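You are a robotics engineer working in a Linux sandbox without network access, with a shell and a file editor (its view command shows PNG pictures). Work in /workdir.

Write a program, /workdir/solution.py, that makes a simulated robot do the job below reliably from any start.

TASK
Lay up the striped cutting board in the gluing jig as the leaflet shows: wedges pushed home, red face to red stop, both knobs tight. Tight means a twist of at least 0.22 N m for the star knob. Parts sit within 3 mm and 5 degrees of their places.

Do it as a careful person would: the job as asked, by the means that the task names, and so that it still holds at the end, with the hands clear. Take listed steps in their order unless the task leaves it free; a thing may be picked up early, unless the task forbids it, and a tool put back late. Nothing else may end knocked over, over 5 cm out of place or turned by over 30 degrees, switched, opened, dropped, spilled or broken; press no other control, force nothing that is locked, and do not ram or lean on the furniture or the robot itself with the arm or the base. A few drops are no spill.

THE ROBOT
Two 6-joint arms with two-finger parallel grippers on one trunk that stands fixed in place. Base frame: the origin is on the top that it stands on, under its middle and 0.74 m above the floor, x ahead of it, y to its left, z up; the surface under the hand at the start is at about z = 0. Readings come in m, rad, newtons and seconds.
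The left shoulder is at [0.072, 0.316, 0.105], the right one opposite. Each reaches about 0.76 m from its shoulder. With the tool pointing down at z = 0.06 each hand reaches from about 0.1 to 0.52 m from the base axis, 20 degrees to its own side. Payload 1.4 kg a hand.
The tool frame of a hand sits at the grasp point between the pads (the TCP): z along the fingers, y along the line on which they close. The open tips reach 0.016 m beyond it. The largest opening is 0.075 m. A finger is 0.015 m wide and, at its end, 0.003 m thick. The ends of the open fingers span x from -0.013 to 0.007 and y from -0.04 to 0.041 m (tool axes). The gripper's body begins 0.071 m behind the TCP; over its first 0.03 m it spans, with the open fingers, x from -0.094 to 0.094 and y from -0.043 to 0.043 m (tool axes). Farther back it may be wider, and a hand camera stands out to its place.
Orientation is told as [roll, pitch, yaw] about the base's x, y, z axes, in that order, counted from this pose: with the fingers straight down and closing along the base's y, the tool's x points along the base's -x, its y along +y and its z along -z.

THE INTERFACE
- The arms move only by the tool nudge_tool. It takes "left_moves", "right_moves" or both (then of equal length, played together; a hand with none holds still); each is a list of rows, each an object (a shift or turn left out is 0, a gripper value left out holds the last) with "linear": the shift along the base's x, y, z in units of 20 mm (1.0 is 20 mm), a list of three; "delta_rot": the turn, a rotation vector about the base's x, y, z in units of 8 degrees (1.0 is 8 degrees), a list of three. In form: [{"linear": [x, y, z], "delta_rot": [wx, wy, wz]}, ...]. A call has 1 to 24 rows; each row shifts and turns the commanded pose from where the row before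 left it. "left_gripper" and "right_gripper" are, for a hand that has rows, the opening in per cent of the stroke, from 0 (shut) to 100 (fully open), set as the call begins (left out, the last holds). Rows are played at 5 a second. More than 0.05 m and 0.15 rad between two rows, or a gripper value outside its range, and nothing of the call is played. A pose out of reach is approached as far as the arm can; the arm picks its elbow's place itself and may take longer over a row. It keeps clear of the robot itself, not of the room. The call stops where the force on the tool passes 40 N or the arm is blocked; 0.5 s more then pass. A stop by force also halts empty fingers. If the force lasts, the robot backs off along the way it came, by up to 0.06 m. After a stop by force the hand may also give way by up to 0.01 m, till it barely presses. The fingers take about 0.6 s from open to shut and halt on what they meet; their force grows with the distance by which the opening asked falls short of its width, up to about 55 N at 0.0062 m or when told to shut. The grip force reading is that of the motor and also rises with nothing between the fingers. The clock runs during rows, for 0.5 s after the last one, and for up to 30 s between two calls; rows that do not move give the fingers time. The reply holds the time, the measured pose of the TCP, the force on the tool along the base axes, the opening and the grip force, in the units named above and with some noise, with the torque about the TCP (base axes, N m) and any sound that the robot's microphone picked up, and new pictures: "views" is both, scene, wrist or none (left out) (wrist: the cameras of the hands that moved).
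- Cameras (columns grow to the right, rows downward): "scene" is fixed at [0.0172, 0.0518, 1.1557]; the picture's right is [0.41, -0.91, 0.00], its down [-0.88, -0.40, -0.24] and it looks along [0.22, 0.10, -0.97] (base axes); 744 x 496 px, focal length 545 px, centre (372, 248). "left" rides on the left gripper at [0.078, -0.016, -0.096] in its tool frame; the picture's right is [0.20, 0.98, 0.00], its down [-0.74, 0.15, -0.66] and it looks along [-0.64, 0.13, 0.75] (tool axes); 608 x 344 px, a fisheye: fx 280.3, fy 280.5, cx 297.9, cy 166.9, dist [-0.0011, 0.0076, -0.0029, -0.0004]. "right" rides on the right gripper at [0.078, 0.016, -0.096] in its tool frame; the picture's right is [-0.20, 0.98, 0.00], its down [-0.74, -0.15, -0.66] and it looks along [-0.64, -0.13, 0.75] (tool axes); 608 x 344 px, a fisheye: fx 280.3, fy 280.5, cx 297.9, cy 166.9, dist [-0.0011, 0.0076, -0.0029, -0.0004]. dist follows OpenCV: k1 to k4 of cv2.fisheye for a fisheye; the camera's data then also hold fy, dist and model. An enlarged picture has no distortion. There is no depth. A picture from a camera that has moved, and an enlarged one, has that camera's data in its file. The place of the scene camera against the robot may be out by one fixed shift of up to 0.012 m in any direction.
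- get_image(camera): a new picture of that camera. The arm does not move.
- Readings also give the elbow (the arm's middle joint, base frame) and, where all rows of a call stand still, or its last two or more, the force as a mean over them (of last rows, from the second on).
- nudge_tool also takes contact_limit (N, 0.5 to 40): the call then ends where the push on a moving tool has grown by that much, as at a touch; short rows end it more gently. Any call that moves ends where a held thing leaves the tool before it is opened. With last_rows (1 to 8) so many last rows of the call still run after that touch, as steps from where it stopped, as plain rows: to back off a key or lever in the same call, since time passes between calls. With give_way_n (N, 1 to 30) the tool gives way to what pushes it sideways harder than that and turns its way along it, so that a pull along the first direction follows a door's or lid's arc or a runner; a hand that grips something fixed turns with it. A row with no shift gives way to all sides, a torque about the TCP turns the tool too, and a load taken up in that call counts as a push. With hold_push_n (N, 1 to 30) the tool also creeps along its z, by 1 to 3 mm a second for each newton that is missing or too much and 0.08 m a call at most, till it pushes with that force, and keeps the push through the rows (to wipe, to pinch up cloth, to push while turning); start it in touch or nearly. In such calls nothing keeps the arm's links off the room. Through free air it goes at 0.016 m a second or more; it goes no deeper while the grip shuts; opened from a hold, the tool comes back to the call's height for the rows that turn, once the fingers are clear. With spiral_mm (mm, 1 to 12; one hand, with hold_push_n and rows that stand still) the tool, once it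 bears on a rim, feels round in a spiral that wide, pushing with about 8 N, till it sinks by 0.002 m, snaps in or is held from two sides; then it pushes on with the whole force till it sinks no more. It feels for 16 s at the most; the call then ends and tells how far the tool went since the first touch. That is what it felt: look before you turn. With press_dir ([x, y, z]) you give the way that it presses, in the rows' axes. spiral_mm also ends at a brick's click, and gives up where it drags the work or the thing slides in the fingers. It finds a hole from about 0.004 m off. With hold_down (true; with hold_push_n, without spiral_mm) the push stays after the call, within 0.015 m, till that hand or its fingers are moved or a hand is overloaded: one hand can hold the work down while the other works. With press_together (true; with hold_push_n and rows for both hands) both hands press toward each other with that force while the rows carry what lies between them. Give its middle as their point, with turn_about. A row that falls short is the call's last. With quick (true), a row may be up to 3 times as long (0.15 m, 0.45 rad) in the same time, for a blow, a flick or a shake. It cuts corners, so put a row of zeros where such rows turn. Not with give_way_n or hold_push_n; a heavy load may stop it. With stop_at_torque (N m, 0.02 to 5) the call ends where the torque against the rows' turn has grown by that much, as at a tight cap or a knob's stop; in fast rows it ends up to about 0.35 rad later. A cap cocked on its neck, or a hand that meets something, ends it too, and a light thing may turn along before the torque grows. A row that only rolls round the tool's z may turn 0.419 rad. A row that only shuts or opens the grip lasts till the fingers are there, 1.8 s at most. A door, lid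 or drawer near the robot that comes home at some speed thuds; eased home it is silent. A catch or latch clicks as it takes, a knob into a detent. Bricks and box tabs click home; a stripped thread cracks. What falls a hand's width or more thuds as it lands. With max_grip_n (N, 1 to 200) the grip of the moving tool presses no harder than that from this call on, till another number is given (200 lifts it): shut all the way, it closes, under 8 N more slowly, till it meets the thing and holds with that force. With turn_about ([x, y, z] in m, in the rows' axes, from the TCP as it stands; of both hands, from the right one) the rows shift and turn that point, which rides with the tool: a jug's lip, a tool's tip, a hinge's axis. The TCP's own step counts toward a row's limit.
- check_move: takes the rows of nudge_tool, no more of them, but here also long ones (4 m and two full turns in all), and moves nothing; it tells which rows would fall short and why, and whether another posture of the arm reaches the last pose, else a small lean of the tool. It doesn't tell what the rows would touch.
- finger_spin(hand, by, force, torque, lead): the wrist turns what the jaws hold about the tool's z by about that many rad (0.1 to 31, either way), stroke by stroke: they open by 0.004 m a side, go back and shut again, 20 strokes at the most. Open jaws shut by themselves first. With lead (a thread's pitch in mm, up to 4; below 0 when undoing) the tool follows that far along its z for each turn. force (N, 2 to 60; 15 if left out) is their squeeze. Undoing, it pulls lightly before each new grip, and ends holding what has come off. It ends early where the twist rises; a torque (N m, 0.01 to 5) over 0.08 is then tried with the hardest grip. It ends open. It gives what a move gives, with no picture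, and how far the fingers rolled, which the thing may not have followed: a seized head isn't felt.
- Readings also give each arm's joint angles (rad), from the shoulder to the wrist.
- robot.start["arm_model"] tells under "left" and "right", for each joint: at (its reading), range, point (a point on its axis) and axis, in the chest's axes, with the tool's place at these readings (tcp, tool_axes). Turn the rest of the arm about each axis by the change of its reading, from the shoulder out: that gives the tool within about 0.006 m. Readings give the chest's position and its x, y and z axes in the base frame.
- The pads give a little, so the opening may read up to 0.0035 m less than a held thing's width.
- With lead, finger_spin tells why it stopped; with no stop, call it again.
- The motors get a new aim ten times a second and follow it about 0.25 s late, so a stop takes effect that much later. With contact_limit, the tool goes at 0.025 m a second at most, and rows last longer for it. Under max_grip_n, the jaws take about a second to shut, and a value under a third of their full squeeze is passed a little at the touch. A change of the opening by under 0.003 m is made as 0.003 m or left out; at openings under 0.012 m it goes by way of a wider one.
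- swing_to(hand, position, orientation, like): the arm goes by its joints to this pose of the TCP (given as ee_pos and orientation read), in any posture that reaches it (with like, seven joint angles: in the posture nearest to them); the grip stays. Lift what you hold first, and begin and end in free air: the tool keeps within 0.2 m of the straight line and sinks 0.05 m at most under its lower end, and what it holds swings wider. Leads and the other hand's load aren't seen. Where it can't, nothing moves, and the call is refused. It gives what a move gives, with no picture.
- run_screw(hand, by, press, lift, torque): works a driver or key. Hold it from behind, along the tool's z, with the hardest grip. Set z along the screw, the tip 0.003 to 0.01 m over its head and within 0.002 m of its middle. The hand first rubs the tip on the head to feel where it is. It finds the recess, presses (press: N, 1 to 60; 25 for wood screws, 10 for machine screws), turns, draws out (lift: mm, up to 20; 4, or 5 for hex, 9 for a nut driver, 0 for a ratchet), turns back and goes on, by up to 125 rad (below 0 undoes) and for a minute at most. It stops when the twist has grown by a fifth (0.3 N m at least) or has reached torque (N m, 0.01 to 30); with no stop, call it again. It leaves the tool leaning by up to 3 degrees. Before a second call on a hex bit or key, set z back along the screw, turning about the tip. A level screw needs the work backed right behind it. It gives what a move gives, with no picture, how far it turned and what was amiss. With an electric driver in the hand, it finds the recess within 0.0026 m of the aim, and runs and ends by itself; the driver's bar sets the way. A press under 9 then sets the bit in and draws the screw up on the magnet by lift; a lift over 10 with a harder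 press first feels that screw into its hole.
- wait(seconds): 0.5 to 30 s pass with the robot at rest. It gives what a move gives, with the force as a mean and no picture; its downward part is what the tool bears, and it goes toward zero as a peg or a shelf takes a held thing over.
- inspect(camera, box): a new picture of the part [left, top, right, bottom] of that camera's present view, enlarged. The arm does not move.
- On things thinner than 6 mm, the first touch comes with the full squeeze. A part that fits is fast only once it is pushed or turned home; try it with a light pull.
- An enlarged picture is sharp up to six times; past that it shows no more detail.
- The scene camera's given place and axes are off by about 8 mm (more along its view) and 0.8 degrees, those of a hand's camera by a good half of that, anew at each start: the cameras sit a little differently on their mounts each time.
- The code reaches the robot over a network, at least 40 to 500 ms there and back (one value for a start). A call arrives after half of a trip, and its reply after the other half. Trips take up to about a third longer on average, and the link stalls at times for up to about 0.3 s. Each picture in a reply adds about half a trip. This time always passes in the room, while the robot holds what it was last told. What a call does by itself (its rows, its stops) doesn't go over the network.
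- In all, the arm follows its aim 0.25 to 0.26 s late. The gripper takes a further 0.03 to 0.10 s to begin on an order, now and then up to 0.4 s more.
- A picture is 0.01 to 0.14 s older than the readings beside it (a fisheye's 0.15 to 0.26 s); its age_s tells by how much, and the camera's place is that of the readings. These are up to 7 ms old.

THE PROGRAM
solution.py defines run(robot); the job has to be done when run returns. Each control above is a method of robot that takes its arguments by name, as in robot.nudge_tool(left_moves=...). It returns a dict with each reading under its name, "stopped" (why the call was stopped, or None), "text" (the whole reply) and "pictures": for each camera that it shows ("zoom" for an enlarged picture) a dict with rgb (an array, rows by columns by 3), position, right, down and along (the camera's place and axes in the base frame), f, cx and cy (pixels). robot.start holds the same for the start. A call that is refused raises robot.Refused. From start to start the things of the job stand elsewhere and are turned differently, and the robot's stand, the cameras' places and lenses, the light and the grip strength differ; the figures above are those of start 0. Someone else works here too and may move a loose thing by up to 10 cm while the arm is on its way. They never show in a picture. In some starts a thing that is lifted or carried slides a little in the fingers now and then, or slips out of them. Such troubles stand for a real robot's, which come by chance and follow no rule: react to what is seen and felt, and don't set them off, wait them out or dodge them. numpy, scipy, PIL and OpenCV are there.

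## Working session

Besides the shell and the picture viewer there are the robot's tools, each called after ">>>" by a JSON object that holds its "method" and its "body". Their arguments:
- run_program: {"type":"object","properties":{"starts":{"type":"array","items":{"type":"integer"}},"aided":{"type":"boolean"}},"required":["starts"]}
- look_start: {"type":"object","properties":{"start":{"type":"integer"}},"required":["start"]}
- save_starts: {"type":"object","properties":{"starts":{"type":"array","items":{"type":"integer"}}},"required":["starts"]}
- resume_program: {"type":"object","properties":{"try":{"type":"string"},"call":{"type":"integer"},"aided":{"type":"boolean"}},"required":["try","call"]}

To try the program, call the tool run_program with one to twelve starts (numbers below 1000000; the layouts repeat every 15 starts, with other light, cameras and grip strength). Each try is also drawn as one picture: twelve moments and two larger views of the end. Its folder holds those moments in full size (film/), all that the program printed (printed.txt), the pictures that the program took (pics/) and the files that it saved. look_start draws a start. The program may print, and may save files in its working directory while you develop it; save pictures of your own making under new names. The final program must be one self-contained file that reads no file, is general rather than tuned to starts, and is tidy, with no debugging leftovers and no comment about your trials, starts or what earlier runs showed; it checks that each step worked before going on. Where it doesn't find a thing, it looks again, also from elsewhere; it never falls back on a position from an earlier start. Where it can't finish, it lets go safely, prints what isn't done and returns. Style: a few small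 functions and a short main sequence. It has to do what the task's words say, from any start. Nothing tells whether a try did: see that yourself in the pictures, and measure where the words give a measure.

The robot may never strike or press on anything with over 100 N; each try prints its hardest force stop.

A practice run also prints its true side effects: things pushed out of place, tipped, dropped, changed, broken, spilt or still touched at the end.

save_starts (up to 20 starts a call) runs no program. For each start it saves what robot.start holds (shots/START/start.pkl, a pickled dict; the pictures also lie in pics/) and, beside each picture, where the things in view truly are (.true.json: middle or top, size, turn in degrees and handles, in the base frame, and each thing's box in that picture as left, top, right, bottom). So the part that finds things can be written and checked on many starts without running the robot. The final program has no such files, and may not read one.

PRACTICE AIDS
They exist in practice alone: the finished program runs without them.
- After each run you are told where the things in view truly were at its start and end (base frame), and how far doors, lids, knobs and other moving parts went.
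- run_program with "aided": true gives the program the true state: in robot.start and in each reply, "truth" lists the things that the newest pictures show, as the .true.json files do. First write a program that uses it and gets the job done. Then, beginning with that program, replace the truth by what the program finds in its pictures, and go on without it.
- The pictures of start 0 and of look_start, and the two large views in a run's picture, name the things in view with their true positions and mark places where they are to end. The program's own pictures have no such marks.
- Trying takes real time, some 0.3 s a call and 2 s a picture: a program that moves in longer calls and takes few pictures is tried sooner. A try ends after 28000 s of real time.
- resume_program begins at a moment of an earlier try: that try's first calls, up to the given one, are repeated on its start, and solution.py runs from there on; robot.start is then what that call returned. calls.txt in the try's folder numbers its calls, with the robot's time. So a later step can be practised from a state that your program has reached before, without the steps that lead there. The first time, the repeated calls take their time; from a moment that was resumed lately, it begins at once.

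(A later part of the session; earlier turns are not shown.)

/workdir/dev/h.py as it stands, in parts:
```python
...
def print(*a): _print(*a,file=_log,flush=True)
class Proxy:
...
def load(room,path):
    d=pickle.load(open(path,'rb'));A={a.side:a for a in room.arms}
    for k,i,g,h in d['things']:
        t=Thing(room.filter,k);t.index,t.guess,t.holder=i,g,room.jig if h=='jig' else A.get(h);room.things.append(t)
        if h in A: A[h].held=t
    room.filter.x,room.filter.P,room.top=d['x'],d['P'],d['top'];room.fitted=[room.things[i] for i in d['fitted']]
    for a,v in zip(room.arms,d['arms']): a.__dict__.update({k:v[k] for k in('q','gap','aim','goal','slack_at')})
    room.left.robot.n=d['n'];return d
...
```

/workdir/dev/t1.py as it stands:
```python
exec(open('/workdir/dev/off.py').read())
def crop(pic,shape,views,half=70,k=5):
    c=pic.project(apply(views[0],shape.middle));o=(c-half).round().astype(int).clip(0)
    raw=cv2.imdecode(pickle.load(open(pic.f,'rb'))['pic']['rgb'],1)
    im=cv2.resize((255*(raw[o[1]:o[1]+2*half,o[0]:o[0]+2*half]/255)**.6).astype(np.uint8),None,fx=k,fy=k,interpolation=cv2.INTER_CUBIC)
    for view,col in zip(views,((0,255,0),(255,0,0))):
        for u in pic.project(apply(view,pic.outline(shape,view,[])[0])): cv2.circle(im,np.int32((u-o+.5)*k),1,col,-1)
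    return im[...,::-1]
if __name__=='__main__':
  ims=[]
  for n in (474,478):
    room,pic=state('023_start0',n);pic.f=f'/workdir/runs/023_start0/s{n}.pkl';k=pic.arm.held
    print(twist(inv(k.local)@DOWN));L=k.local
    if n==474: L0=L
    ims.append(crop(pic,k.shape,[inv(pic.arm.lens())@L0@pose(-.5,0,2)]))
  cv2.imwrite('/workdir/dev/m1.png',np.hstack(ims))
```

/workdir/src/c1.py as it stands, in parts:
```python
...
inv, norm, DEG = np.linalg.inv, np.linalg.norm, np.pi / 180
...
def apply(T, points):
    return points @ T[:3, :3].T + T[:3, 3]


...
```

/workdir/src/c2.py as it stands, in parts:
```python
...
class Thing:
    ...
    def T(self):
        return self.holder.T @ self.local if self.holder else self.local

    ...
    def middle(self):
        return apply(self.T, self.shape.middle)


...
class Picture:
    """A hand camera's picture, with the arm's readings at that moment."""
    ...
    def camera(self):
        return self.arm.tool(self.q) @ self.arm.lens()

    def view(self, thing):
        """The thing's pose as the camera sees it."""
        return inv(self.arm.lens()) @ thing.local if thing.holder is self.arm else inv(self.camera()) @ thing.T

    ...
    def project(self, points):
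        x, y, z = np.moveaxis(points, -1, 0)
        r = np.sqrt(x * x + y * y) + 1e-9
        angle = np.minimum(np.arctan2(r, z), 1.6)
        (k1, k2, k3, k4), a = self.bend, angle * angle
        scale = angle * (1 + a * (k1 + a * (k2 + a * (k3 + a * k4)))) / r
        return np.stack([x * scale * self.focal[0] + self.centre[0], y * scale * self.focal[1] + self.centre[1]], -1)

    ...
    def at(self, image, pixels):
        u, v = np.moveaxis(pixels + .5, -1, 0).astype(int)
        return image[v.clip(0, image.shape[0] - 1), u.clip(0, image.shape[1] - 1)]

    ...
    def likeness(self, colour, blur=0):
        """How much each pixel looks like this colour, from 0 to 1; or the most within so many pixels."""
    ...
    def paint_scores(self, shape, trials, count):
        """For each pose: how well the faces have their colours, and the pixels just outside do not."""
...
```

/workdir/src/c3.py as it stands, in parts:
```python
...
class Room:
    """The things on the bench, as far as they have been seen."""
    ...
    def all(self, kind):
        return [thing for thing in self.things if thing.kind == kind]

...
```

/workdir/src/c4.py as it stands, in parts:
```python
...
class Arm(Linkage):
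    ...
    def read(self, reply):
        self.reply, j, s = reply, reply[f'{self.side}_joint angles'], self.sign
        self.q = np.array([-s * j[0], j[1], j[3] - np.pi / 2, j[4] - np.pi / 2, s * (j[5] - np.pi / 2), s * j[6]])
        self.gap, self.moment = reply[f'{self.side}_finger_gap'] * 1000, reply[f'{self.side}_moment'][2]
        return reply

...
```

```bash
cd /workdir && cat src/c5.py
```

```text
# ---------------------------------------------------------------- finding

LOOKOUTS = {'left': [lookout(*view) for view in ((.4, -1), (-.1, -1), (-.5, -1), (-.8, 1), (-.3, 1), (.2, 1), (.7, 1))],
            'right': [np.array([.5, .1, -.2, -.1, 1.05, -1.9])]
            + [lookout(*view) for view in ((.4, 1), (-.1, 1), (.9, -1), (.5, -1), (.2, -1))]}


def seat_camera(arm):
    """Learn from its view of the fingers how the camera sits on the hand."""
    picture, own = arm.look(), Thing(arm.filter, 'fingers', fingers(round(arm.gap, 1)))
    own.put(pose(), [.1] * 3 + [.001] * 3, arm)
    bare = copy.copy(picture)
    bare.mask_hand([palm(round(arm.gap))])
    bare.measure(own, least=.7)
    picture.mask_hand([own.shape, palm(round(arm.gap))])
    return picture


def survey(room):
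    """Look over the bench with both hands until all things are found."""
    pictures = []
    for arm in room.arms:
        arm.rise(45)
    for arm in room.arms:
        for q in LOOKOUTS[arm.side]:
            if arm is room.left or arm.leeway(q, arm.obstacles(), least=60) > 50:
                arm.travel(q)
                pictures.append(seat_camera(arm))
                if room.all('jig'):
                    room.follow(pictures[-1], room.jig)
                elif len(pictures) >= 4:
                    room.discover(pictures, ['jig'])
        if not room.all('jig'):
            raise Trouble('the jig is not to be seen')
        room.discover(pictures, ['leaflet'])
        arm.park()
    room.discover(pictures, WANTED)
    room.top = ConvexHull(np.concatenate([apply(thing.T, thing.shape.corners)[:, :2] for thing in room.things]
                                         + [[arm.base[:2, 3] for arm in room.arms]])).equations


# ---------------------------------------------------------------- taking and putting down

DROP = {'wedge': 32, 'caul': 58, 'knob': 32}
Hold = collections.namedtuple('Hold', 'cost reach seat width fits')
Plan = collections.namedtuple('Plan', 'cost arm hold gap part_pose tool_pose')


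@functools.cache
def holds(kind):
    """The ways to hold a part, the best first.  The tool's pose on the part is reach at first, and seat once the
    pads have turned the part square to them; fits tells whether it can be fitted in that hold."""
    if kind == 'knob':
        spots = [(0, pose(z=24), 37.2, True)]
    elif kind == 'wedge':
        spots = [(2 * (k % 2), pose(z=60, rz=k * np.pi / 2), 30 + 8 * (k % 2), k == 0) for k in range(4)]
    else:
        best, height, width = (-57, 23, 32) if kind == 'caul' else (22, 27, STRIPS[kind])
        spots = [(abs(x) / 5, pose(best + x, z=height), width, True) for x in (0, 10)]
        spots += [((x / 40) ** 2, pose(x, z=height), width, False) for x in (0, -25, 25, -50, 50, -75, 75, -95, 95)]
    found = []
    for (cost, T, width, fits), lean, roll in itertools.product(spots, (0, 10, -10, 20, -20, 32, -32, 45, -45), (0, 11, -11, 22, -22, 32, -32)):
        reach, seat = [T @ pose(z=-10, rx=r * DEG) @ pose(ry=lean * DEG) @ pose(z=10) @ DOWN for r in (roll, 0)]
        if kind != 'knob' or abs(roll) < 15:
            found.append(Hold(cost + abs(lean) / 8 + abs(roll) / 4, reach, seat, width, fits and abs(lean) <= (32 if kind == 'knob' else 10)))
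    return sorted(found, key=lambda hold: hold.cost)


def best_opening(arm, T, width, obstacles):
    """The leeway of the open hand at T, and the gap that gives it."""
    q = arm.solve(T, .05)
    if q is None or arm.solve(pose(z=30) @ T, .02) is None:
        return -1, 0
    obstacles = obstacles + [(BENCH, pose(z=-3))]
    return max((arm.leeway(q, obstacles, gap, least=10), gap) for gap in np.minimum(width + np.array([28, 18, 11, 6]), 75))


def fitting_place(arm, kind, place, seat):
    """The way round in which a part that is held like this can be brought to its place in the jig, or None."""
    reach = lambda P, z: arm.solve(pose(z=z) @ arm.room.jig.T @ P @ seat, .08)
    options = [P for P in likenesses(kind, place) if reach(P, 0) is not None and reach(P, DROP.get(kind, 20)) is not None]
    return min(options, key=lambda P: abs(reach(P, 0)[5])) if options and arm.side == 'left' else None


def plan_grasp(arms, part, T, place):
    """The best way to take a part that lies at T.  One that needs a second grasp before fitting costs over 25."""
    best = Plan(np.inf, *[None] * 5)
    for hold, arm in itertools.product(holds(part.kind), arms):
        if hold.cost < best.cost:
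            direct = hold.fits and fitting_place(arm, part.kind, place, hold.seat) is not None
            cost = hold.cost + (0 if direct else 25 + (arm.side == 'right'))
            for U in likenesses(part.kind, T) if cost < best.cost else ():
                leeway, gap = best_opening(arm, U @ hold.reach, hold.width, arm.obstacles([part]) + [(part.shape, U)])
                total = cost + max(8 - leeway, 0) ** 2 / 2 + abs(arm.solve(U @ hold.reach)[5]) / 2 if leeway > 1 else np.inf
                if total < best.cost:
                    best = Plan(total, arm, hold, gap, U, U @ hold.reach)
    return best


def still_there(picture, part):
    """Look whether a part lies as it did, but for a shift along its length."""
    spread = (3, 3, 3, .03, .03, .03) if part.holder else lying(part.T, 2.5, .04)
    part.put(part.local, np.maximum(spread, (50 * part.shape.long, 0, 0, 0, 0, 0)), part.holder)
    return picture.measure(part, picture.arm.room.things, .65)


def approach(room, part, place):
    """Bring an open hand close over the part, looking at it twice on the way; returns the plan for the grasp."""
    for _ in range(6):
        plan = plan_grasp(room.arms, part, part.T, place)
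        arm = plan.arm
        if arm is None:
            raise Trouble(f'no hand can get at the {part.kind}')
        room.arms[arm is room.left].park()
        arm.grip(75)
        arm.travel(arm.above(plan.tool_pose, 90))
        for height in (90, 30):
            picture = arm.look()
            room.refresh(picture, part)
            if not (still_there(picture, part) or room.seek([picture], part, part.middle, 130, .3)):
                raise Trouble(f'the {part.kind} is gone')
            before, plan = plan, plan_grasp([arm], part, part.T, place)
            if plan.arm is None or (apart(plan.tool_pose, before.tool_pose) > (height / 3, .4)).any():
                break
            if height < 90:
                return plan
            arm.move(pose(z=30) @ plan.tool_pose)
        arm.rise(50)
    raise Trouble(f'the {part.kind} is not seen well')


def check_hold(arm, along=8):
    """Look where the held part sits in the hand; it may have slid."""
    part, picture = arm.held, arm.look()
    for shift, turn, least in ((2, .03, .8), (7, .15, .55)):
        part.put(part.local, (along if part.shape.long else shift, .7, shift, .01, turn, .007), arm)
        if picture.measure(part, arm.room.things, least):
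            return picture
    raise Trouble(f'the {part.kind} is not in the hand as it should be')


def pick(room, part, place):
    """Take the part and lift it; returns the arm that has it."""
    _, arm, hold, gap, _, T = approach(room, part, place)
    arm.grip(gap)
    arm.settle(pose(z=24) @ T, (2.5, 1.5, 2), at=pose(z=TIP))
    arm.move(T, step=6)
    if abs((arm.tool() - T)[2, 3]) > 7:
        raise Trouble(f'a finger has landed on something at the {part.kind}')
    arm.grip(0)
    if not -4.5 < arm.gap - hold.width < 2.5:
        raise Trouble(f'the fingers have missed the {part.kind}')
    part.put(pose(*(inv(arm.tool()) @ T)[:3, 3] * (1, 0, 1)) @ inv(hold.seat), np.zeros(6), arm)
    arm.held = part
    arm.rise(80)
    check_hold(arm, 40)
    return arm


def fit_to_place(arm, place):
    """The held part's place, the right way round, if it can be fitted as it is held; else None."""
    kind, seat = arm.held.kind, inv(arm.held.local)
    if any((apart(hold.seat, seat) < (11, .2)).all() for hold in holds(kind) if hold.fits):
        return fitting_place(arm, kind, place, seat)
    return None


def release(arm, extra=8):
    """Open the fingers a little and draw them out."""
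    part = arm.held
    T = part.T
    arm.grip(arm.gap + extra)
    part.put(T, (3, 3, 2, .02, .02, .03))
    arm.held = None
    arm.relax()
    arm.rise(90)
    arm.grip(75)


def free_spot(arm, part, place):
    """A bare spot on the bench where the held part can be put down and the left hand can take it for fitting."""
    room, options, obstacles = arm.room, [], arm.obstacles() + [arm.body(arm.q)[0], arm.room.left.body(arm.room.left.q)[0]]
    for x, y, turn in RANDOM.uniform((110, -200, -np.pi), (480, 560, np.pi), (4000, 3)):
        T = pose(x, y, rz=turn)
        inside = (apply(T, part.shape.corners)[:, :2] @ room.top[:, :2].T + room.top[:, 2]).max() < 0
        if inside and len(options) < 150 and arm.solve(T @ inv(part.local), .1) is not None:
            space = clearance([(part.shape, T)], obstacles, 45)
            options += [(space - norm((T - part.T)[:2, 3]) / 40, T)] * int(space > 12)
    for _, T in sorted(options, key=lambda option: -option[0]):
        leeway, _ = best_opening(arm, T @ inv(part.local), arm.gap, arm.obstacles())
        if leeway > 8 and plan_grasp([room.left], part, T, place).cost < 3:
            return T
    raise Trouble(f'there is no room to put down the {part.kind}')


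def put_down(arm, part, place):
    spot = free_spot(arm, part, place)
    arm.travel(arm.above(spot @ inv(part.local), 80))
    arm.room.refresh(check_hold(arm))
    arm.move(*[pose(z=z) @ spot @ inv(part.local) for z in (28, -1.5)], step=6)
    release(arm, 16)


def fetch(room, part, place):
    """Get the part into the left hand, by way of the bench if need be; returns its place, the right way round."""
    for _ in range(3):
        arm = part.holder if part.holder in room.arms else pick(room, part, place)
        if fit_to_place(arm, place) is not None:
            return fit_to_place(arm, place)
        put_down(arm, part, place)
    raise Trouble(f'the {part.kind} does not come into the right hold')


# ---------------------------------------------------------------- fitting

def carrying(arm, P):
    """The tool's pose that puts the held part at P in the jig."""
    return arm.room.jig.T @ P @ inv(arm.held.local)


def look_at_work(arm):
    """Measure the held part and the jig in one picture."""
    if not check_hold(arm).measure(arm.room.jig, arm.room.things, .4):
        raise Trouble('the jig is not seen')


def hover(arm, P, height):
    """Bring the held part this high over P in the jig, and take a fresh look at both."""
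    arm.travel(arm.above(carrying(arm, P), height + 45))
    arm.move(arm.above(carrying(arm, P), height))
    look_at_work(arm)


def bring(arm, P, shifts, turns=(1, 1, 1), point=0):
    """Settle the held part at P in the jig, with these tolerances for a point along its length."""
    arm.settle(carrying(arm, P), shifts, turns, arm.held.local @ pose(point))


def expect(arm, P, most):
    """Make sure that the held part has come down to P, rather than landed on something."""
    if (arm.T - carrying(arm, P))[2, 3] > most:
        raise Trouble(f'the {arm.held.kind} has caught on something')


def misplacement(picture, part, place, spread):
    """Measure how far a part lies from a place in the jig, along that place's axes."""
    room = picture.arm.room
    picture.measure(room.jig, room.things, .4)
    part.put(place, spread, room.jig)
    if not picture.measure(part, room.things):
        raise Trouble(f'the {part.kind} is not where it was put')
    return twist(inv(place) @ part.local)


def inspect(room, part, place, spread):
    """Look at a part in the jig from close by; returns how far it lies from this place."""
    arm = room.left
    turn = np.arctan2(*arm.T[1::-1, 0])
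    views = [arm.above(pose(*part.middle, rz=turn + more) @ pose(-back) @ DOWN, 100)
             for back in ((80, 40, 0) if part.shape.long else (20, 0)) for more in (np.pi, 0, 2.5, -2.5)]
    arm.travel(views[arm.first_free(views, arm.obstacles())])
    return misplacement(arm.look(), part, place, spread)


def demand(part, miss, shift=2.8, turn=3):
    if norm(miss[:3]) > shift or norm(miss[3:]) > turn * DEG:
        raise Trouble(f'the {part.kind} lies {norm(miss[:3]):.1f} mm and {norm(miss[3:]) / DEG:.1f} degrees off its place')


def push_strip(room, strip, place):
    """Push a strip toward the fence with the side of the shut fingers, low enough not to tip it."""
    arm, width = room.left, STRIPS[strip.kind]
    start, end = strip.local[0, 3] - width / 2 - 8, place[0, 3] - width / 2 + 7
    tips = [lambda x, y=y, lean=lean, turn=turn: room.jig.T @ pose(x, y * np.sign(turn), PLATE + 7, ry=-lean * DEG) @ pose(z=TIP, rz=turn) @ DOWN
            for y, lean in ((0, 10), (10, 10), (21, 10), (21, 6), (21, 2)) for turn in np.array([1, -1]) * np.sign(arm.q[5]) * np.pi / 2]
    tip = tips[arm.first_free([tip(start) for tip in tips], arm.obstacles([strip]), 0)]
    arm.grip(0)
    arm.travel(arm.above(tip(start), 75))
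    arm.settle(pose(z=30) @ tip(start), (2, 2, 1.5), at=pose(z=TIP))
    arm.move(tip(start), tip(end), step=4)
    arm.move(tip(end - 15))
    arm.rise(80)
    arm.grip(75)


def lay_strip(room, strip, place):
    """Lower one end between the rails, slide it up to its rail, lower the other end, and close the gap."""
    arm, place = room.left, fetch(room, strip, place)
    tilted = lambda inset, height, tilt: pose(-10) @ place @ pose(120 - inset, 0, height, ry=tilt * DEG) @ pose(-120)
    hover(arm, tilted(7, 12, 5), 21)
    bring(arm, tilted(7, 12, 5), (2, 2, 2), (1, 1, .7))
    arm.move(*[carrying(arm, tilted(*way)) for way in ((7, 1, 5), (-8, 1, 5), (-7, -1, -1), (-1, -3, 0))], step=3)
    release(arm, 7)
    miss = inspect(room, strip, pose(-10) @ place, (20, 3, 4, .02, .04, .02))
    demand(strip, miss * (0, 0, 1, 0, 1, 0), 2.8, 1.3)
    for _ in range(3):
        push_strip(room, strip, place)
        miss = inspect(room, strip, place, (1, 3, 2, .02, .02, .02))
        if abs(miss[1]) + 100 * abs(miss[5]) < 2.5:
            break
    demand(strip, miss)


def set_wedge(room, wedge, place):
    """Slide a wedge down the slope of its stop, and push it in until it is as deep as the leaflet shows."""
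    arm, place = room.left, fetch(room, wedge, place)
    at = lambda x, z: pose(x, 0, z) @ place
    hover(arm, at(1, 31), 10)
    bring(arm, at(1, 31), (1, 1, 2))
    arm.move(*[carrying(arm, at(*way)) for way in ((1, 21.5), (-4, 21), (-3, 14), (-.5, 7))], step=3)
    expect(arm, at(0, 7), 6)
    look_at_work(arm)
    bring(arm, at(-.5, 7), (3, .5, 4), (.7, 2, 2))
    goal, jammed = carrying(arm, at(0, -5)), (.4, 2, 3, .02, .005, .005)
    for _ in range(4):
        arm.move(goal, step=3)
        arm.relax()
        held = wedge.local
        proud = misplacement(arm.look(), wedge, place, jammed)[2]
        print('proud', proud)
        wedge.put(held, np.zeros(6), arm)
        if proud < 1:
            break
        goal = pose(z=-min(2.5 * proud, 6)) @ goal
    release(arm, 16)
    demand(wedge, inspect(room, wedge, place, jammed), 3.2)


def lay_caul(room, caul, place):
    """Put the near hole over its stud, then swing the far hole over the other stud while lowering the caul."""
    arm, place = room.left, fetch(room, caul, place)
    over = lambda depth, tilt, swing=0: (place @ pose(-HOLE_X, 0, STUD_TOP - STRIP_TOP - depth, rz=swing * DEG)
                                         @ pose(ry=-tilt * DEG) @ pose(HOLE_X))
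    hover(arm, over(-7, 1.5), 6)
    bring(arm, over(-5, 1.5), (.7, .7, 2), (1, .7, .4), -HOLE_X)
    arm.move(*[carrying(arm, over(*way)) for way in ((3, 1.5), (6, 1.5, 1.5), (9, 1.5, -1.5), (12, 1, 1), (15, 0))], step=3)
    expect(arm, over(15, 0), 7)
    for depth in (30, 53):
        arm.move(carrying(arm, over(depth, 0)), step=3)
        expect(arm, over(depth, 0), 8)
    release(arm, 16)
    demand(caul, inspect(room, caul, place, (1, 1, 3, .03, .02, .01)))


def onto_stud(room, knob, place):
    """Lower a knob over its stud, trying here and there for the bore, until it rests on the thread."""
    arm, place = room.left, fetch(room, knob, place)
    over = lambda height, radius=0, angle=0: pose(radius * np.cos(angle), radius * np.sin(angle), STUD_TOP - CAUL_TOP + height) @ place
    sunk = lambda: (arm.T - carrying(arm, over(0)))[2, 3] < -2.2
    hover(arm, over(7), 6)
    for attempt in range(8):
        aside = over(0, 1.5 * (attempt > 1), 2.4 * attempt)
        bring(arm, pose(z=4) @ aside, (.6, .6, 1.5), (1, 1, 5))
        arm.move(carrying(arm, pose(z=-5) @ aside), step=2)
        print('knob at', attempt, twist(inv(over(0)) @ inv(room.jig.T) @ knob.T))
        if not sunk():
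            arm.move(*[carrying(arm, over(-6, 2.5, angle)) for angle in np.linspace(0, 4 * np.pi, 20)], step=2)
            print('knob at circ', twist(inv(over(0)) @ inv(room.jig.T) @ knob.T))
        if sunk():
            break
        arm.move(carrying(arm, over(12)), step=4)
        look_at_work(arm)
    expect(arm, over(0), -2)
    arm.move(carrying(arm, over(-20)), step=3)
    expect(arm, over(-20), 6)
    arm.relax()
    arm.grip(54)
    arm.held = None
    knob.put(over(-20), (.3, .3, 3, .005, .005, .05), room.jig)


def turning_way(arm, knob, tool):
    """The hand's lean and the two ends of a stroke, in degrees, with which there is reach and room at a knob."""
    free = lambda T: arm.solve(T, .08) is not None and arm.leeway(arm.solve(T), arm.obstacles([knob]), 54) > 3
    for (first, last), lean in itertools.product(((60, -60), (60, 0), (0, -60)), (0, -10, 10, -20, -32)):
        if all(free(tool(lean, turn)) for turn in range(last, first + 1, 30)):
            return lean, first, last
    raise Trouble('there is no room to turn the knob')


def tighten(room, knob, place):
    """Turn a knob clockwise, stroke by stroke, until it has gone on some way against well over the twist asked."""
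    arm, felt = room.left, [0]
    tool = lambda lean, turn: room.jig.T @ place @ pose(z=14, rz=turn * DEG) @ pose(ry=lean * DEG) @ pose(z=10) @ DOWN
    lean, first, last = turning_way(arm, knob, tool)
    print('way', (lean, first, last))
    if apart(arm.T, tool(lean, 0))[0] > 25:
        arm.travel(arm.above(tool(lean, first), 50))
    for _ in range(3300 // (first - last)):
        arm.move(tool(lean, first + 5), tool(lean, first), step=35)
        idle, turn = np.clip(arm.moment, .05, .25), first
        arm.settle(tool(lean, first), (5, 4, 4), (3, 3, 3))
        arm.grip(0)
        while turn > last and min(felt[-3:]) < .26:
            if not 33 < arm.gap < 40:
                raise Trouble('the fingers have missed the knob')
            turn = max(turn - (60 if felt[-1] < .1 else 10), last)
            arm.move(pose(z=-1) @ tool(lean, turn), step=35)
            felt.append(arm.moment - idle)
            print('   turn', turn, arm.moment, arm.gap, idle)
        arm.relax()
        arm.grip(54)
        if min(felt[-3:]) >= .26:
            return
    raise Trouble('the knob does not get tight')


def screw_on(room, knob, place):
    outward = -(inv(room.jig.T @ place) @ room.left.base)[:2, 3]
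    place = place @ pose(rz=np.arctan2(outward[1], outward[0]))
    if knob.holder is not room.jig or norm((knob.local - place)[:2, 3]) > 3:
        onto_stud(room, knob, place)
    tighten(room, knob, place)
    room.left.rise(80)
    room.left.grip(75)
    demand(knob, inspect(room, knob, place, (.3, .3, 3, .005, .005, .3)) * (0, 0, 1, 0, 0, 0), 3.5)


def places():
    """Each part's kind, its place in the jig and how it is fitted, in the leaflet's order."""
    widths = np.array([STRIPS[wood] for wood in LAY_UP])
    return ([(wood, pose(x, 0, PLATE, rz=np.pi / 2), lay_strip) for wood, x in zip(LAY_UP, widths / 2 - np.cumsum(widths))]
            + [('wedge', pose(-155, y, PLATE + 12), set_wedge) for y in (STOP_Y, -STOP_Y)]
            + [('caul', pose(np.mean(STUD_X), 0, STRIP_TOP), lay_caul)]
            + [('knob', pose(x, 0, CAUL_TOP), screw_on) for x in STUD_X[::-1]])


def recover(room):
    """Bring the hands into a known state after a step has failed."""
    for arm in room.arms:
        if arm.held and arm.gap < 8:
            T = arm.held.T
            arm.held.put(pose(*T[:2, 3], rz=np.arctan2(T[1, 0], T[0, 0])), lying(pose(), 30, .5))
            arm.held = None
        if arm.gap < 70:
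            arm.relax()
            if not arm.held:
                arm.grip(arm.gap + 10)
            arm.rise(60)


def fit(room, kind, place, method):
    for _ in range(4):
        loose = [part for part in room.all(kind) if part not in room.fitted]
        part = min(loose, key=lambda part: -1 if part.holder else plan_grasp(room.arms, part, part.T, place).cost)
        try:
            method(room, part, place)
            return room.fitted.append(part)
        except Trouble as trouble:
            print(f'Trying again: {trouble}')
            recover(room)
    raise Trouble(f'the {kind} does not get into its place')


def run(robot):
    room = Room(robot)
    survey(room)
    for kind, place, method in places():
        fit(room, kind, place, method)
    room.left.park()
```

```bash
cd /workdir && cat dev/sv.py && cat dev/off.py && cat dev/h.py && cat dev/mk.sh && cat dev/t6.py && ls runs | tail -30
```

```text
# offline survey replay on saved looks: sv.py [-v] [-cSEED] runs...
exec(open('/workdir/dev/off.py').read())
import re
args=[a for a in sys.argv[1:] if a[0]!='-'];V='-v' in sys.argv;C=[int(a[2:]) for a in sys.argv if a[:2]=='-c']
if not V: print=lambda *a:None
draw=(lambda p:None) if not V else draw
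def truth0(s):
    out=[]
    for f in glob.glob(f'/workdir/runs/{s}/s0[0-5]*.pkl')[:0]: pass
    for f in sorted(glob.glob(f'/workdir/runs/{s}/s0[0-4]*.pkl'))[:13]:
        for t in pickle.load(open(f,'rb'))['truth'] or []:
            if not any(t['name']==o['name'] and norm(np.subtract(t['centre'],o['centre']))<.01 for o in out): out.append(t)
    return out
for run in args:
    last=pickle.load(open(f'/workdir/runs/{run}/c0.pkl','rb'))['n'];L=[]
    for f in sorted(glob.glob(f'/workdir/runs/{run}/s[0-9]*.pkl')):
        if int(f[-7:-4])<=last: d=pickle.load(open(f,'rb'));L.append((int(f[-7:-4]),d['side'],d['arms'][d['side']=='right'],d['pic']))
    rs=np.random.default_rng([int(run[-2:])]+C);gain={}
    for side in('left','right'):
        im=np.mean([np.median(np.log(cv2.imdecode(l[3]['rgb'],1)[230:280,150:200].reshape(-1,3)+4.),axis=0) for l in L if l[1]==side],axis=0)
        cast=rs.uniform(-.11,.11,2)+(.04,.03);want=rs.uniform(-.3,.3)+np.array([cast[0],0,-cast[1]])
        gain[side]=np.exp(want-(im-im[1])) if C else 1
    def near(arm,q): return min((l for l in L if l[1]==arm.side),key=lambda l:norm(l[2]['q']-q))
    def travel(arm,q): arm.q=arm.goal=q
    def look(arm):
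        n,_,a,p=near(arm,arm.q);arm.q,arm.gap=a['q'],a['gap'];pic=Picture(arm,{**p,'rgb':(cv2.imdecode(p['rgb'],1)*gain[arm.side]).clip(0,255)});pic.n=n;pic.seen=[];return pic
    Arm.travel,Arm.look,Arm.rise,Arm.park=travel,look,lambda *a:0,lambda *a:0
    Arm.leeway=lambda arm,q,*a,**k:60*(norm(near(arm,q)[2]['q']-q)<.1)
    room=Room(Proxy(Dummy));t0=time.process_time()
    try: survey(room)
    except Trouble as e: _print(run,e);continue
    T=truth0(run);pairs=[]
    for t in room.things:
        c=[np.array(o['centre'])*1000 for o in T if t.kind in o['name']]
        if c and t.kind!='leaflet': pairs.append((t.kind,(min(c,key=lambda c:norm(c-t.middle))-t.middle)[:2],t.middle))
    m=np.median([p[1] for p in pairs],axis=0)
    H=room.filter.slope(lambda:(inv(room.jig.T)@room.right.tool(lookout(0,1)))[:2,3],np.r_[room.right.index,room.jig.index])[1]
    _print(run[-2:],'cpu %.0f'%(time.process_time()-t0),'missing',room.missing(),'' if room.all('tub') else 'notub','shift',m.round(),'right %.0f'%np.sqrt(np.trace(H@room.filter.P@H.T)),[(k,int(norm(e-m)),c[:2].round()) for k,e,c in pairs if norm(e-m)>9])
# offline access to a saved look: room,pic=state('016_start0',246)
import glob,os,pickle,json,sys
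os.makedirs('/tmp/off',exist_ok=True);os.chdir('/tmp/off')
exec(''.join(open(f).read() for f in sorted(glob.glob('/workdir/src/c[1-9].py')))+open('/workdir/dev/h.py').read())
print=_print
class Dummy:
    start=pickle.load(open('/workdir/shots/0/start.pkl','rb'));Refused=Exception
def state(run,n):
    room=Room(Proxy(Dummy));d=load(room,f'/workdir/runs/{run}/s{n:03d}.pkl');arm=room.arms[d['side']=='right']
    p=Picture(arm,{**d['pic'],'rgb':cv2.imdecode(d['pic']['rgb'],1)});p.mask_hand(hand(arm.gap,arm.sign)[:2]);p.n=n;p.seen=[]
    return room,p


# ================= dev harness
import pickle,time,traceback,os,sys
np.set_printoptions(precision=2,suppress=True,linewidth=170)
_log=open('log.txt','w');_print=print
def print(*a): _print(*a,file=_log,flush=True)
class Proxy:
    def __init__(s,robot): s.r=robot;s.n=0;s.start=robot.start;s.Refused=robot.Refused;s.truth={};s.last=robot.start
    def __getattr__(s,name):
        def f(**k):
            try: r=getattr(s.r,name)(**k);s.n+=1
            except s.Refused as e: print('REFUSED',name,str(e)[:150]);raise
            if 'time' in r: s.last=r
            sd=k.get('hand') or k.get('camera') or ('left' if 'left_moves' in k else 'right')
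            o={a:(len(b) if a.endswith('moves') else round(b,2) if isinstance(b,float) else b) for a,b in k.items() if a not in('position','orientation','like') and b!=200}
            print('  #%d'%s.n,r.get('time'),name[:5],o,r.get(sd+'_ee_pos'),'F',r.get(sd+'_contact_force'),'gap',r.get(sd+'_finger_gap'),r['stopped'] or '',*[v for a,v in r.items() if 'sound' in a])
            if r['stopped'] or name not in('nudge_tool','get_image','swing_to') or set(k)-{sd+'_moves',sd+'_gripper','views','max_grip_n'} and name=='nudge_tool': print('     TEXT',[l for l in r['text'].split('\n') if not l.startswith(('left','right','chest','time'))])
            if r.get('truth'): s.truth=r['truth']
            return r
        return f
def draw(pic,scale=1):
    im=(pic.rgb*(.8+.2*pic.clear[...,None])).clip(0,255).astype(np.uint8)
    for t,view in pic.seen:
        try: P=pic.outline(t.shape,view,[])[0]
        except Exception: continue
        for u in pic.project(apply(view,P)): cv2.circle(im,(int(round(u[0])),int(round(u[1]))),0,(0,255,0),1)
    cv2.imwrite('o%03d.png'%pic.n,im[...,::-1])
_look=Arm.look
def look(s):
    p=_look(s);p.n=s.robot.n;p.seen=[]
    if s.robot.r is not None and hasattr(s.robot,'last'):
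        d=dict(s.robot.last['pictures'][s.side]);d['rgb']=cv2.imencode('.png',d['rgb'])[1];dump(s.room,'s%03d'%p.n,dict(pic=d,side=s.side,truth=s.robot.last.get('truth')))
    return p
Arm.look=look
_measure=Picture.measure
def measure(s,thing,others=(),least=.55):
    e=s.view(thing);r=_measure(s,thing,others,least)
    if r is not None: print('    measure#%d'%s.n,thing.kind,r,'share %.2f'%s.share,'moved',twist(inv(e)@s.view(thing))*[1,1,1,57.3,57.3,57.3])
    if r is not None: s.seen=[x for x in s.seen if x[0] is not thing]+[(thing,s.view(thing))];draw(s)
    return r
Picture.measure=measure
Room.note=lambda s,tag,pic,thing,score,T,*a:print('    ',tag,'#%d'%pic.n,thing.kind,'%.2f'%score,apply(T,thing.shape.middle),'%.0f tilt %.0f'%(np.arctan2(T[1,0],T[0,0])/DEG,np.arccos(T[2,2].clip(-1,1))/DEG),*['%.2f'%x for x in a])
def traced(f,after=None):
    def g(*a,**k):
        t=time.process_time();print('>',f.__name__,*[x.kind if isinstance(x,Thing) else x.side if isinstance(x,Arm) else '' for x in a]);r=f(*a,**k)
        print('<',f.__name__,'cpu %.1f'%(time.process_time()-t),after(a,r) if after else '');return r
    return g
for _n in 'survey pick put_down free_spot hover release inspect push_strip'.split():
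    if _n in globals(): globals()[_n]=traced(globals()[_n])
approach=traced(approach,lambda a,r:('cost %.1f'%r.cost,r.arm.side,twist(r.hold.reach@DOWN)*[1,1,1,57.3,57.3,57.3],r.gap))
_mis=misplacement
def misplacement(pic,part,place,spread):
    r=_mis(pic,part,place,spread);print('    OFF',part.kind,r*[1,1,1,57.3,57.3,57.3],truth_of(pic.arm,part));return r
def truth_of(arm,part):
    c=[t for t in arm.robot.truth if part.kind in t['name']];t=min(c,key=lambda t:norm(np.array(t['centre'])*1000-part.middle)) if c else None
    return t and ('true',t['centre'],t['yaw'],t['tilt'])
check_hold=traced(check_hold,lambda a,r:twist(inv(a[0].held.local)@DOWN)*[1,1,1,57.3,57.3,57.3])
_move=Arm.move
def move(s,*P,**k):
    _move(s,*P,**k);print('    miss',(s.tool()-P[-1])[:3,3],twist(s.tool()@inv(P[-1]))[3:]/DEG,'dq',(s.q-s.goal)/DEG)
Arm.move=move
_settle=Arm.settle
def settle(s,T,*a,**k):
    n=s.robot.n;_settle(s,T,*a,**k);at=k.get('at',a[2] if len(a)>2 else pose());print('    settled',s.robot.n-n,twist(inv(T@at)@s.tool()@at)*[1,1,1,57.3,57.3,57.3])
Arm.settle=settle
_command=Arm.command;CMD=[]
def command(s,aims,step,**k):
    q=s.q;_command(s,aims,step,**k);CMD.append((s.robot.n,s.side,q,np.array(aims),s.q,s.droop(s.q),s.held and s.held.kind))
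Arm.command=command
def dump(room,name,more={}):
    th=lambda t:(t.kind,t.index,t.guess,t.holder and getattr(t.holder,'side','jig'))
    d=dict(x=room.filter.x,P=room.filter.P,things=[th(t) for t in room.things],fitted=[room.things.index(t) for t in room.fitted],top=getattr(room,'top',None),n=room.left.robot.n,
        arms=[{k:getattr(a,k) for k in('q','gap','aim','goal','slack_at')} for a in room.arms])
    pickle.dump({**d,**more},open(name+'.pkl','wb'))
    if not more: print('=== checkpoint',name,'call',d['n'])
def load(room,path):
    d=pickle.load(open(path,'rb'));A={a.side:a for a in room.arms}
    for k,i,g,h in d['things']:
        t=Thing(room.filter,k);t.index,t.guess,t.holder=i,g,room.jig if h=='jig' else A.get(h);room.things.append(t)
        if h in A: A[h].held=t
    room.filter.x,room.filter.P,room.top=d['x'],d['P'],d['top'];room.fitted=[room.things[i] for i in d['fitted']]
    for a,v in zip(room.arms,d['arms']): a.__dict__.update({k:v[k] for k in('q','gap','aim','goal','slack_at')})
    room.left.robot.n=d['n'];return d
def report(room):
    for t in room.things: print('  thing',t.kind,t.T[:3,3],twist(t.T)[3:]/DEG,'in jig',twist(inv(room.jig.T)@t.T)*[1,1,1,57.3,57.3,57.3])
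def run(robot):
    robot=Proxy(robot);room=Room(robot);t0=time.process_time()
    try:
        if RESUME: load(room,RESUME)
        else: survey(room);report(room);dump(room,'c0')
        if 'experiment' in globals(): experiment(room)
        else:
          for kind,place,method in places()[len(room.fitted):UPTO]:
            print('=== fit',kind);fit(room,kind,place,method);dump(room,'c%d'%len(room.fitted))
          room.left.park()
    except Exception as e:
        print(traceback.format_exc());_print('FAIL',repr(e)[:200]);dump(room,'cx')
    pickle.dump(CMD,open('cmd.pkl','wb'));report(room);_print('fitted',len(room.fitted),'calls',robot.n,'cpu %.0f'%(time.process_time()-t0))
#!/bin/bash
# usage: mk.sh UPTO [RESUME_PKL] [experiment.py]   |  mk.sh final
cd /workdir
if [ "$1" = final ]; then cat src/c[1-9].py > solution.py; exit; fi
{ cat src/c[1-9].py dev/h.py; echo "UPTO=$1"; if [ -n "$2" ]; then echo "RESUME='/workdir/$2'"; else echo "RESUME=None"; fi; [ -n "$3" ] && cat $3; } > solution.py
python3 -m py_compile solution.py && echo ok
exec(open('/workdir/dev/t1.py').read().split("if __name__")[0])
ims=[]
for run,n in (('030_start16',242),('030_start18',206),('030_start20',199)):
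    room,pic=state(run,n);raw=cv2.imdecode(pickle.load(open(f'/workdir/runs/{run}/s{n}.pkl','rb'))['pic']['rgb'],1)
    part=room.all('padauk')[0];place=places()[3][1]
    place=min(likenesses('padauk',place),key=lambda P:apart(P,part.local)[1])
    pic.measure(room.jig,room.things,.4);part.put(place,(1,3,2,.02,.02,.02),room.jig)
    e=pic.view(part);H=room.filter.slope(lambda: twist(inv(e)@pic.view(part)),pic.unknowns(part))[1]
    bl=[(o.shape,pic.view(o),-.5) for o in room.things if o is not part]
    view,rows,share=pic.fit(part.shape,e,H@room.filter.P@H.T,bl);print(share,twist(inv(e)@view))
    k=3;im=cv2.resize(raw[:300,230:380],None,fx=k,fy=k,interpolation=cv2.INTER_CUBIC)
    P,al,w,rim=pic.outline(part.shape,view,bl);ch=pic.profiles(P,al,view,2)[0]
    for u,c,r in zip(pic.project(apply(view,P)),ch,rim): cv2.circle(im,np.int32((u-(230,0)+.5)*k),1,(0,255,0) if r else (0,0,255),-1)
    for y,z in {(round(p[1]),round(p[2])) for p in P}:
        m=(P[:,1].round()==y)&(P[:,2].round()==z)
        if m.sum()>5: print(y,z,m.sum(),rim[m].mean(),ch[m].mean(0))
    ims.append(im[...,::-1])
cv2.imwrite('/workdir/dev/m1.png',np.hstack(ims))
014_start0
015_start0
016_start0
017_start0
018_start0
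019_start0
020_start0
021_start0
022_start0
023_start0
024_start0
025_start0
026_start0
027_start0
028_start0
029_start0
030_start16
030_start17
030_start18
030_start19
030_start20
030_start21
031_start22
031_start23
031_start24
031_start25
031_start26
031_start27
031_start28
031_start29
```

```bash
cd /workdir && OMP_NUM_THREADS=1 python3 dev/sv.py -v 031_start24 2>&1 | grep -E "knob|missing" | cut -c1-200 | head -50; python3 - <<'E'
import pickle,glob
for run in ('030_start17','031_start24','031_start25','031_start28'):
    out=[]
    for f in sorted(glob.glob(f'/workdir/runs/{run}/s0[0-4]*.pkl'))[:13]:
        for t in pickle.load(open(f,'rb'))['truth'] or []:
            if 'knob' in t['name'] and t['centre'] not in out: out.append(t['centre'])
    print(run,out)
E
```

```text
     seek #9 knob 0.42 [151.67 252.47  12.  ] -42 tilt 0
    measure#9 knob False share 0.44 moved [0. 0. 0. 0. 0. 0.]
     fail #9 knob 0.00 [151.65 252.44  12.01] -42 tilt 0
     seek #6 knob 0.40 [150.76 315.82  12.01] -16 tilt 0
    measure#6 knob False share 0.33 moved [-0.  0.  0.  0.  0.  0.]
     fail #6 knob 0.00 [150.76 315.82  12.01] -16 tilt 0
     seek #38 knob 0.40 [167.38  -6.75  12.  ] 163 tilt 0
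    measure#38 knob True share 0.67 moved [-0.68 -2.51  0.03  0.01 -0.   -8.84]
    measure#6 knob True share 0.87 moved [ 6.46 -0.08 -1.03 -0.02 -0.26 -0.3 ]
    measure#9 knob True share 0.98 moved [ 0.81  0.28  0.07  0.06 -0.09 -0.45]
    measure#12 knob True share 0.98 moved [ 0.35  0.65 -0.06  0.05 -0.05 -0.78]
    measure#28 knob True share 0.94 moved [ 5.87 -1.42  2.13 -0.26 -0.4   0.32]
    measure#31 knob True share 0.98 moved [-1.22  0.28 -0.81  0.07  0.12 -0.45]
    measure#34 knob True share 1.00 moved [-0.22  0.24 -0.48  0.05  0.1  -0.19]
    measure#38 knob False share 0.53 moved [-0.38 -0.3   0.22 -0.05  0.02 -0.05]
     seek #38 knob 0.41 [ 110.81 -167.79   12.  ] -27 tilt 0
    measure#38 knob False share 0.50 moved [ 0. -0.  0.  0.  0.  0.]
     fail #38 knob 0.00 [ 110.81 -167.79   12.  ] -27 tilt 0
     seek #12 knob 0.39 [  80.77 -245.18   12.  ] 64 tilt 0
    measure#12 knob True share 0.71 moved [  0.19  -0.83  -0.26   0.04  -0.01 -13.57]
    measure#6 knob False share 0.47 moved [ 0.08 -0.07 -0.04 -0.02 -0.02 -0.  ]
    measure#9 knob False share 0.53 moved [ 0.   -0.02  0.01 -0.   -0.   -0.  ]
    measure#12 knob True share 0.75 moved [-0.17  0.17 -0.11  0.03 -0.01 -0.59]
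24 cpu 26 missing []  shift [5. 2.] right 1 [('knob', 258, array([  82., -246.]))]
030_start17 [[0.196, -0.11, 0.012], [0.495, -0.059, 0.012]]
031_start24 [[0.168, 0.001, 0.012], [0.451, -0.093, 0.012]]
031_start25 [[0.134, 0.019, 0.012], [0.43, -0.214, 0.012]]
031_start28 [[0.525, -0.082, 0.012], [0.398, 0.013, 0.012]]
```

```bash
cd /workdir && cat > dev/t9.py <<'E'
exec(open('/workdir/dev/off.py').read())
run=sys.argv[1]
last=pickle.load(open(f'/workdir/runs/{run}/c0.pkl','rb'))['n']
room=Room(Proxy(Dummy));load(room,f'/workdir/runs/{run}/c0.pkl')
ims=[]
for f in sorted(glob.glob(f'/workdir/runs/{run}/s[0-9]*.pkl')):
    n=int(f[-7:-4])
    if n>last: continue
    d=pickle.load(open(f,'rb'));arm=room.arms[d['side']=='right'];a=d['arms'][d['side']=='right'];arm.q,arm.gap=a['q'],a['gap']
    raw=cv2.imdecode(d['pic']['rgb'],1);p=Picture(arm,{**d['pic'],'rgb':raw});p.n=n;p.seen=[]
    for k in room.all('knob'):
        u=p.project(apply(inv(p.camera()),k.middle))
        if p.at(p.clear,u):
            sc=p.paint_scores(k.shape,k.T[None],300)
            _print(n,k.middle.round(),u.round(),'dist %.0f'%norm(p.view(k)[:3,3]),sc.round(2))
            c=lambda im:cv2.resize(cv2.getRectSubPix(im.astype(np.float32),(50,50),tuple(map(float,u))),None,fx=3,fy=3,interpolation=cv2.INTER_NEAREST)
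            g=lambda x:np.dstack([x]*3)*255
            ims.append(np.vstack([c(raw),c(g(p.likeness('black'))),c(g(p.likeness('brass')))]))
cv2.imwrite('/workdir/dev/m1.png',np.hstack(ims)[...,::-1].clip(0,255).astype(np.uint8))
E
OMP_NUM_THREADS=1 python3 dev/t9.py 031_start24
```

```text
6 [447. -96.  12.] [404.   5.] dist 589 [0.29]
9 [447. -96.  12.] [258.  20.] dist 509 [0.26]
9 [203. 266.  12.] [333. 274.] dist 467 [0.03]
12 [447. -96.  12.] [149.  97.] dist 497 [0.41]
12 [203. 266.  12.] [317. 306.] dist 485 [0.34]
28 [203. 266.  12.] [343.  67.] dist 537 [0.03]
34 [447. -96.  12.] [333.  83.] dist 448 [0.54]
34 [203. 266.  12.] [135.  10.] dist 653 [0.02]
38 [447. -96.  12.] [253. 137.] dist 450 [0.48]
```

View /workdir/dev/m1.png

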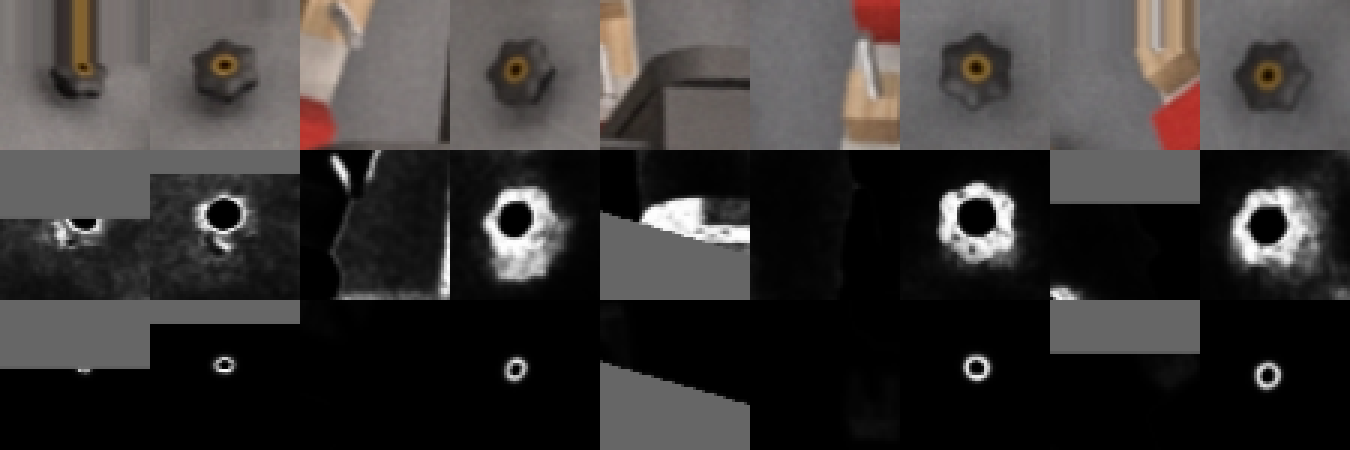

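```bash
cd /workdir && ls -t dev/*.py | head -12 && cat $(ls -t dev/lag*.py dev/fric*.py 2>/dev/null | head -1)
```

```text
dev/t9.py
dev/sv.py
dev/h.py
dev/wb.py
dev/t8.py
dev/fr.py
dev/t7.py
dev/t6.py
dev/mockx.py
dev/mock.py
dev/t3.py
dev/x1.py
from kin import *
np.set_printoptions(precision=2,suppress=True,linewidth=170)
for s in(14,4,8):
    LOG=[d for d in pickle.load(open(f'runs/005_start{s}/log.pkl','rb')) if 'left_joint angles' in d and d['side']=='left']
    q=np.array([q_of('left',d['left_joint angles']) for d in LOG]);c=np.array([ik('left',d['cmd']) for d in LOG]);dq=np.diff(q,axis=0);lag=np.degrees(c-q)[1:]
    print(s)
    for j in range(6):
        print(' ',j,'+',lag[dq[:,j]>.03,j][:11],'\n     -',lag[dq[:,j]<-.03,j][:11])
```

```bash
cd /workdir && cat dev/fr.py && OMP_NUM_THREADS=1 python3 dev/fr.py | tail -40
```

```text
exec(open('/workdir/dev/off.py').read())
for run in sorted(glob.glob('/workdir/runs/03[01]*')):
  C=pickle.load(open(run+'/cmd.pkl','rb'));out=[]
  for j in range(6):
    X,Y=[],[]
    for n,side,q0,aims,q,droop,held in C:
        if side!='left' or held or n<40: continue
        path=np.r_[[q0],aims][:,j];d=path[-1]-path[max(-len(path),-4)]
        if abs(d)<3*DEG or np.sign(path[-1]-path[-2])!=np.sign(d): continue
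        fr=chain(pose(),q);r=np.hypot(*(fr[4][:2,3]+fr[2][:2,3]*.6))/500 if j==1 else np.hypot(*(fr[4]-fr[2])[:2,3])/250
        X.append((np.sign(d),np.sign(d)*r,1));Y.append((aims[-1][j]-q[j])/DEG)
    X,Y=np.array(X),np.array(Y)
    if j not in(1,2): X=X[:,[0,2]]
    c=np.linalg.lstsq(X,Y,rcond=None)[0];out.append('%s±%.2f'%(c,(Y-X@c).std()))
  print(run[-2:],*out)
16 [0.25 0.  ]±0.09 [-0.01  1.31 -0.2 ]±0.17 [ 1.37 -0.52 -0.07]±0.20 [ 0.48 -0.07]±0.20 [0.64 0.12]±0.14 [0.75 0.1 ]±0.13
17 [0.27 0.01]±0.17 [ 0.67  0.33 -0.2 ]±0.25 [ 2.39 -1.57 -0.07]±0.38 [ 0.6  -0.04]±0.25 [0.62 0.12]±0.09 [ 0.71 -0.04]±0.16
18 [0.25 0.02]±0.13 [ 1.15 -0.19 -0.15]±0.30 [ 2.9  -2.18 -0.1 ]±0.50 [ 0.57 -0.02]±0.31 [0.65 0.13]±0.08 [0.55 0.  ]±0.19
19 [ 0.14 -0.02]±0.20 [ 0.05  1.27 -0.13]±0.23 [ 2.55 -1.63 -0.2 ]±0.38 [0.68 0.03]±0.40 [0.66 0.13]±0.15 [0.58 0.04]±0.20
20 [0.28 0.06]±0.20 [ 0.54  0.69 -0.09]±0.17 [ 1.11 -0.3  -0.22]±0.26 [0.5  0.01]±0.22 [0.73 0.06]±0.00 [0.6  0.02]±0.16
21 [ 0.08 -0.04]±0.21 [-0.37  1.8  -0.24]±0.22 [-2.03  2.73 -0.08]±0.47 [ 0.62 -0.05]±0.33 [0.68 0.28]±0.07 [0.6  0.03]±0.26
22 [0.27 0.02]±0.17 [ 0.13  1.16 -0.09]±0.31 [ 0.37  0.48 -0.2 ]±0.40 [0.55 0.01]±0.29 [0.59 0.02]±0.20 [ 0.68 -0.02]±0.18
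23 [0.   0.14]±0.15 [-0.35  1.8  -0.24]±0.22 [ 3.32 -2.27 -0.19]±0.38 [0.61 0.08]±0.26 [ 0.3 -0.3]±0.09 [ 0.6  -0.01]±0.15
24 [0.2 0. ]±0.18 [ 0.32  0.98 -0.16]±0.19 [ 2.88 -2.04 -0.07]±0.30 [0.65 0.02]±0.17 [0.73 0.2 ]±0.06 [0.6  0.07]±0.17
25 [0.18 0.06]±0.19 [ 0.52  0.65 -0.1 ]±0.46 [ 2.84 -2.21 -0.08]±0.53 [ 0.51 -0.1 ]±0.29 [0.69 0.08]±0.16 [ 0.62 -0.05]±0.24
26 [0.18 0.01]±0.16 [ 0.2   0.94 -0.11]±0.26 [-1.43  2.24 -0.05]±0.37 [ 0.69 -0.06]±0.43 [0.73 0.15]±0.20 [ 0.88 -0.29]±0.65
27 [0.18 0.05]±0.27 [-0.34  1.84 -0.18]±0.23 [ 0.01  0.98 -0.31]±0.40 [ 0.56 -0.03]±0.22 [0.7  0.06]±0.11 [0.55 0.05]±0.20
28 [0.14 0.01]±0.16 [ 0.53  0.6  -0.04]±0.18 [-0.21  1.09 -0.19]±0.27 [ 0.74 -0.06]±0.24 [ 0.37 -0.37]±0.03 [0.54 0.02]±0.15
29 [0.15 0.01]±0.10 [ 0.32  0.86 -0.15]±0.42 [ 0.27  0.48 -0.12]±0.45 [ 0.59 -0.05]±0.43 [0.64 0.06]±0.07 [0.59 0.07]±0.11
```

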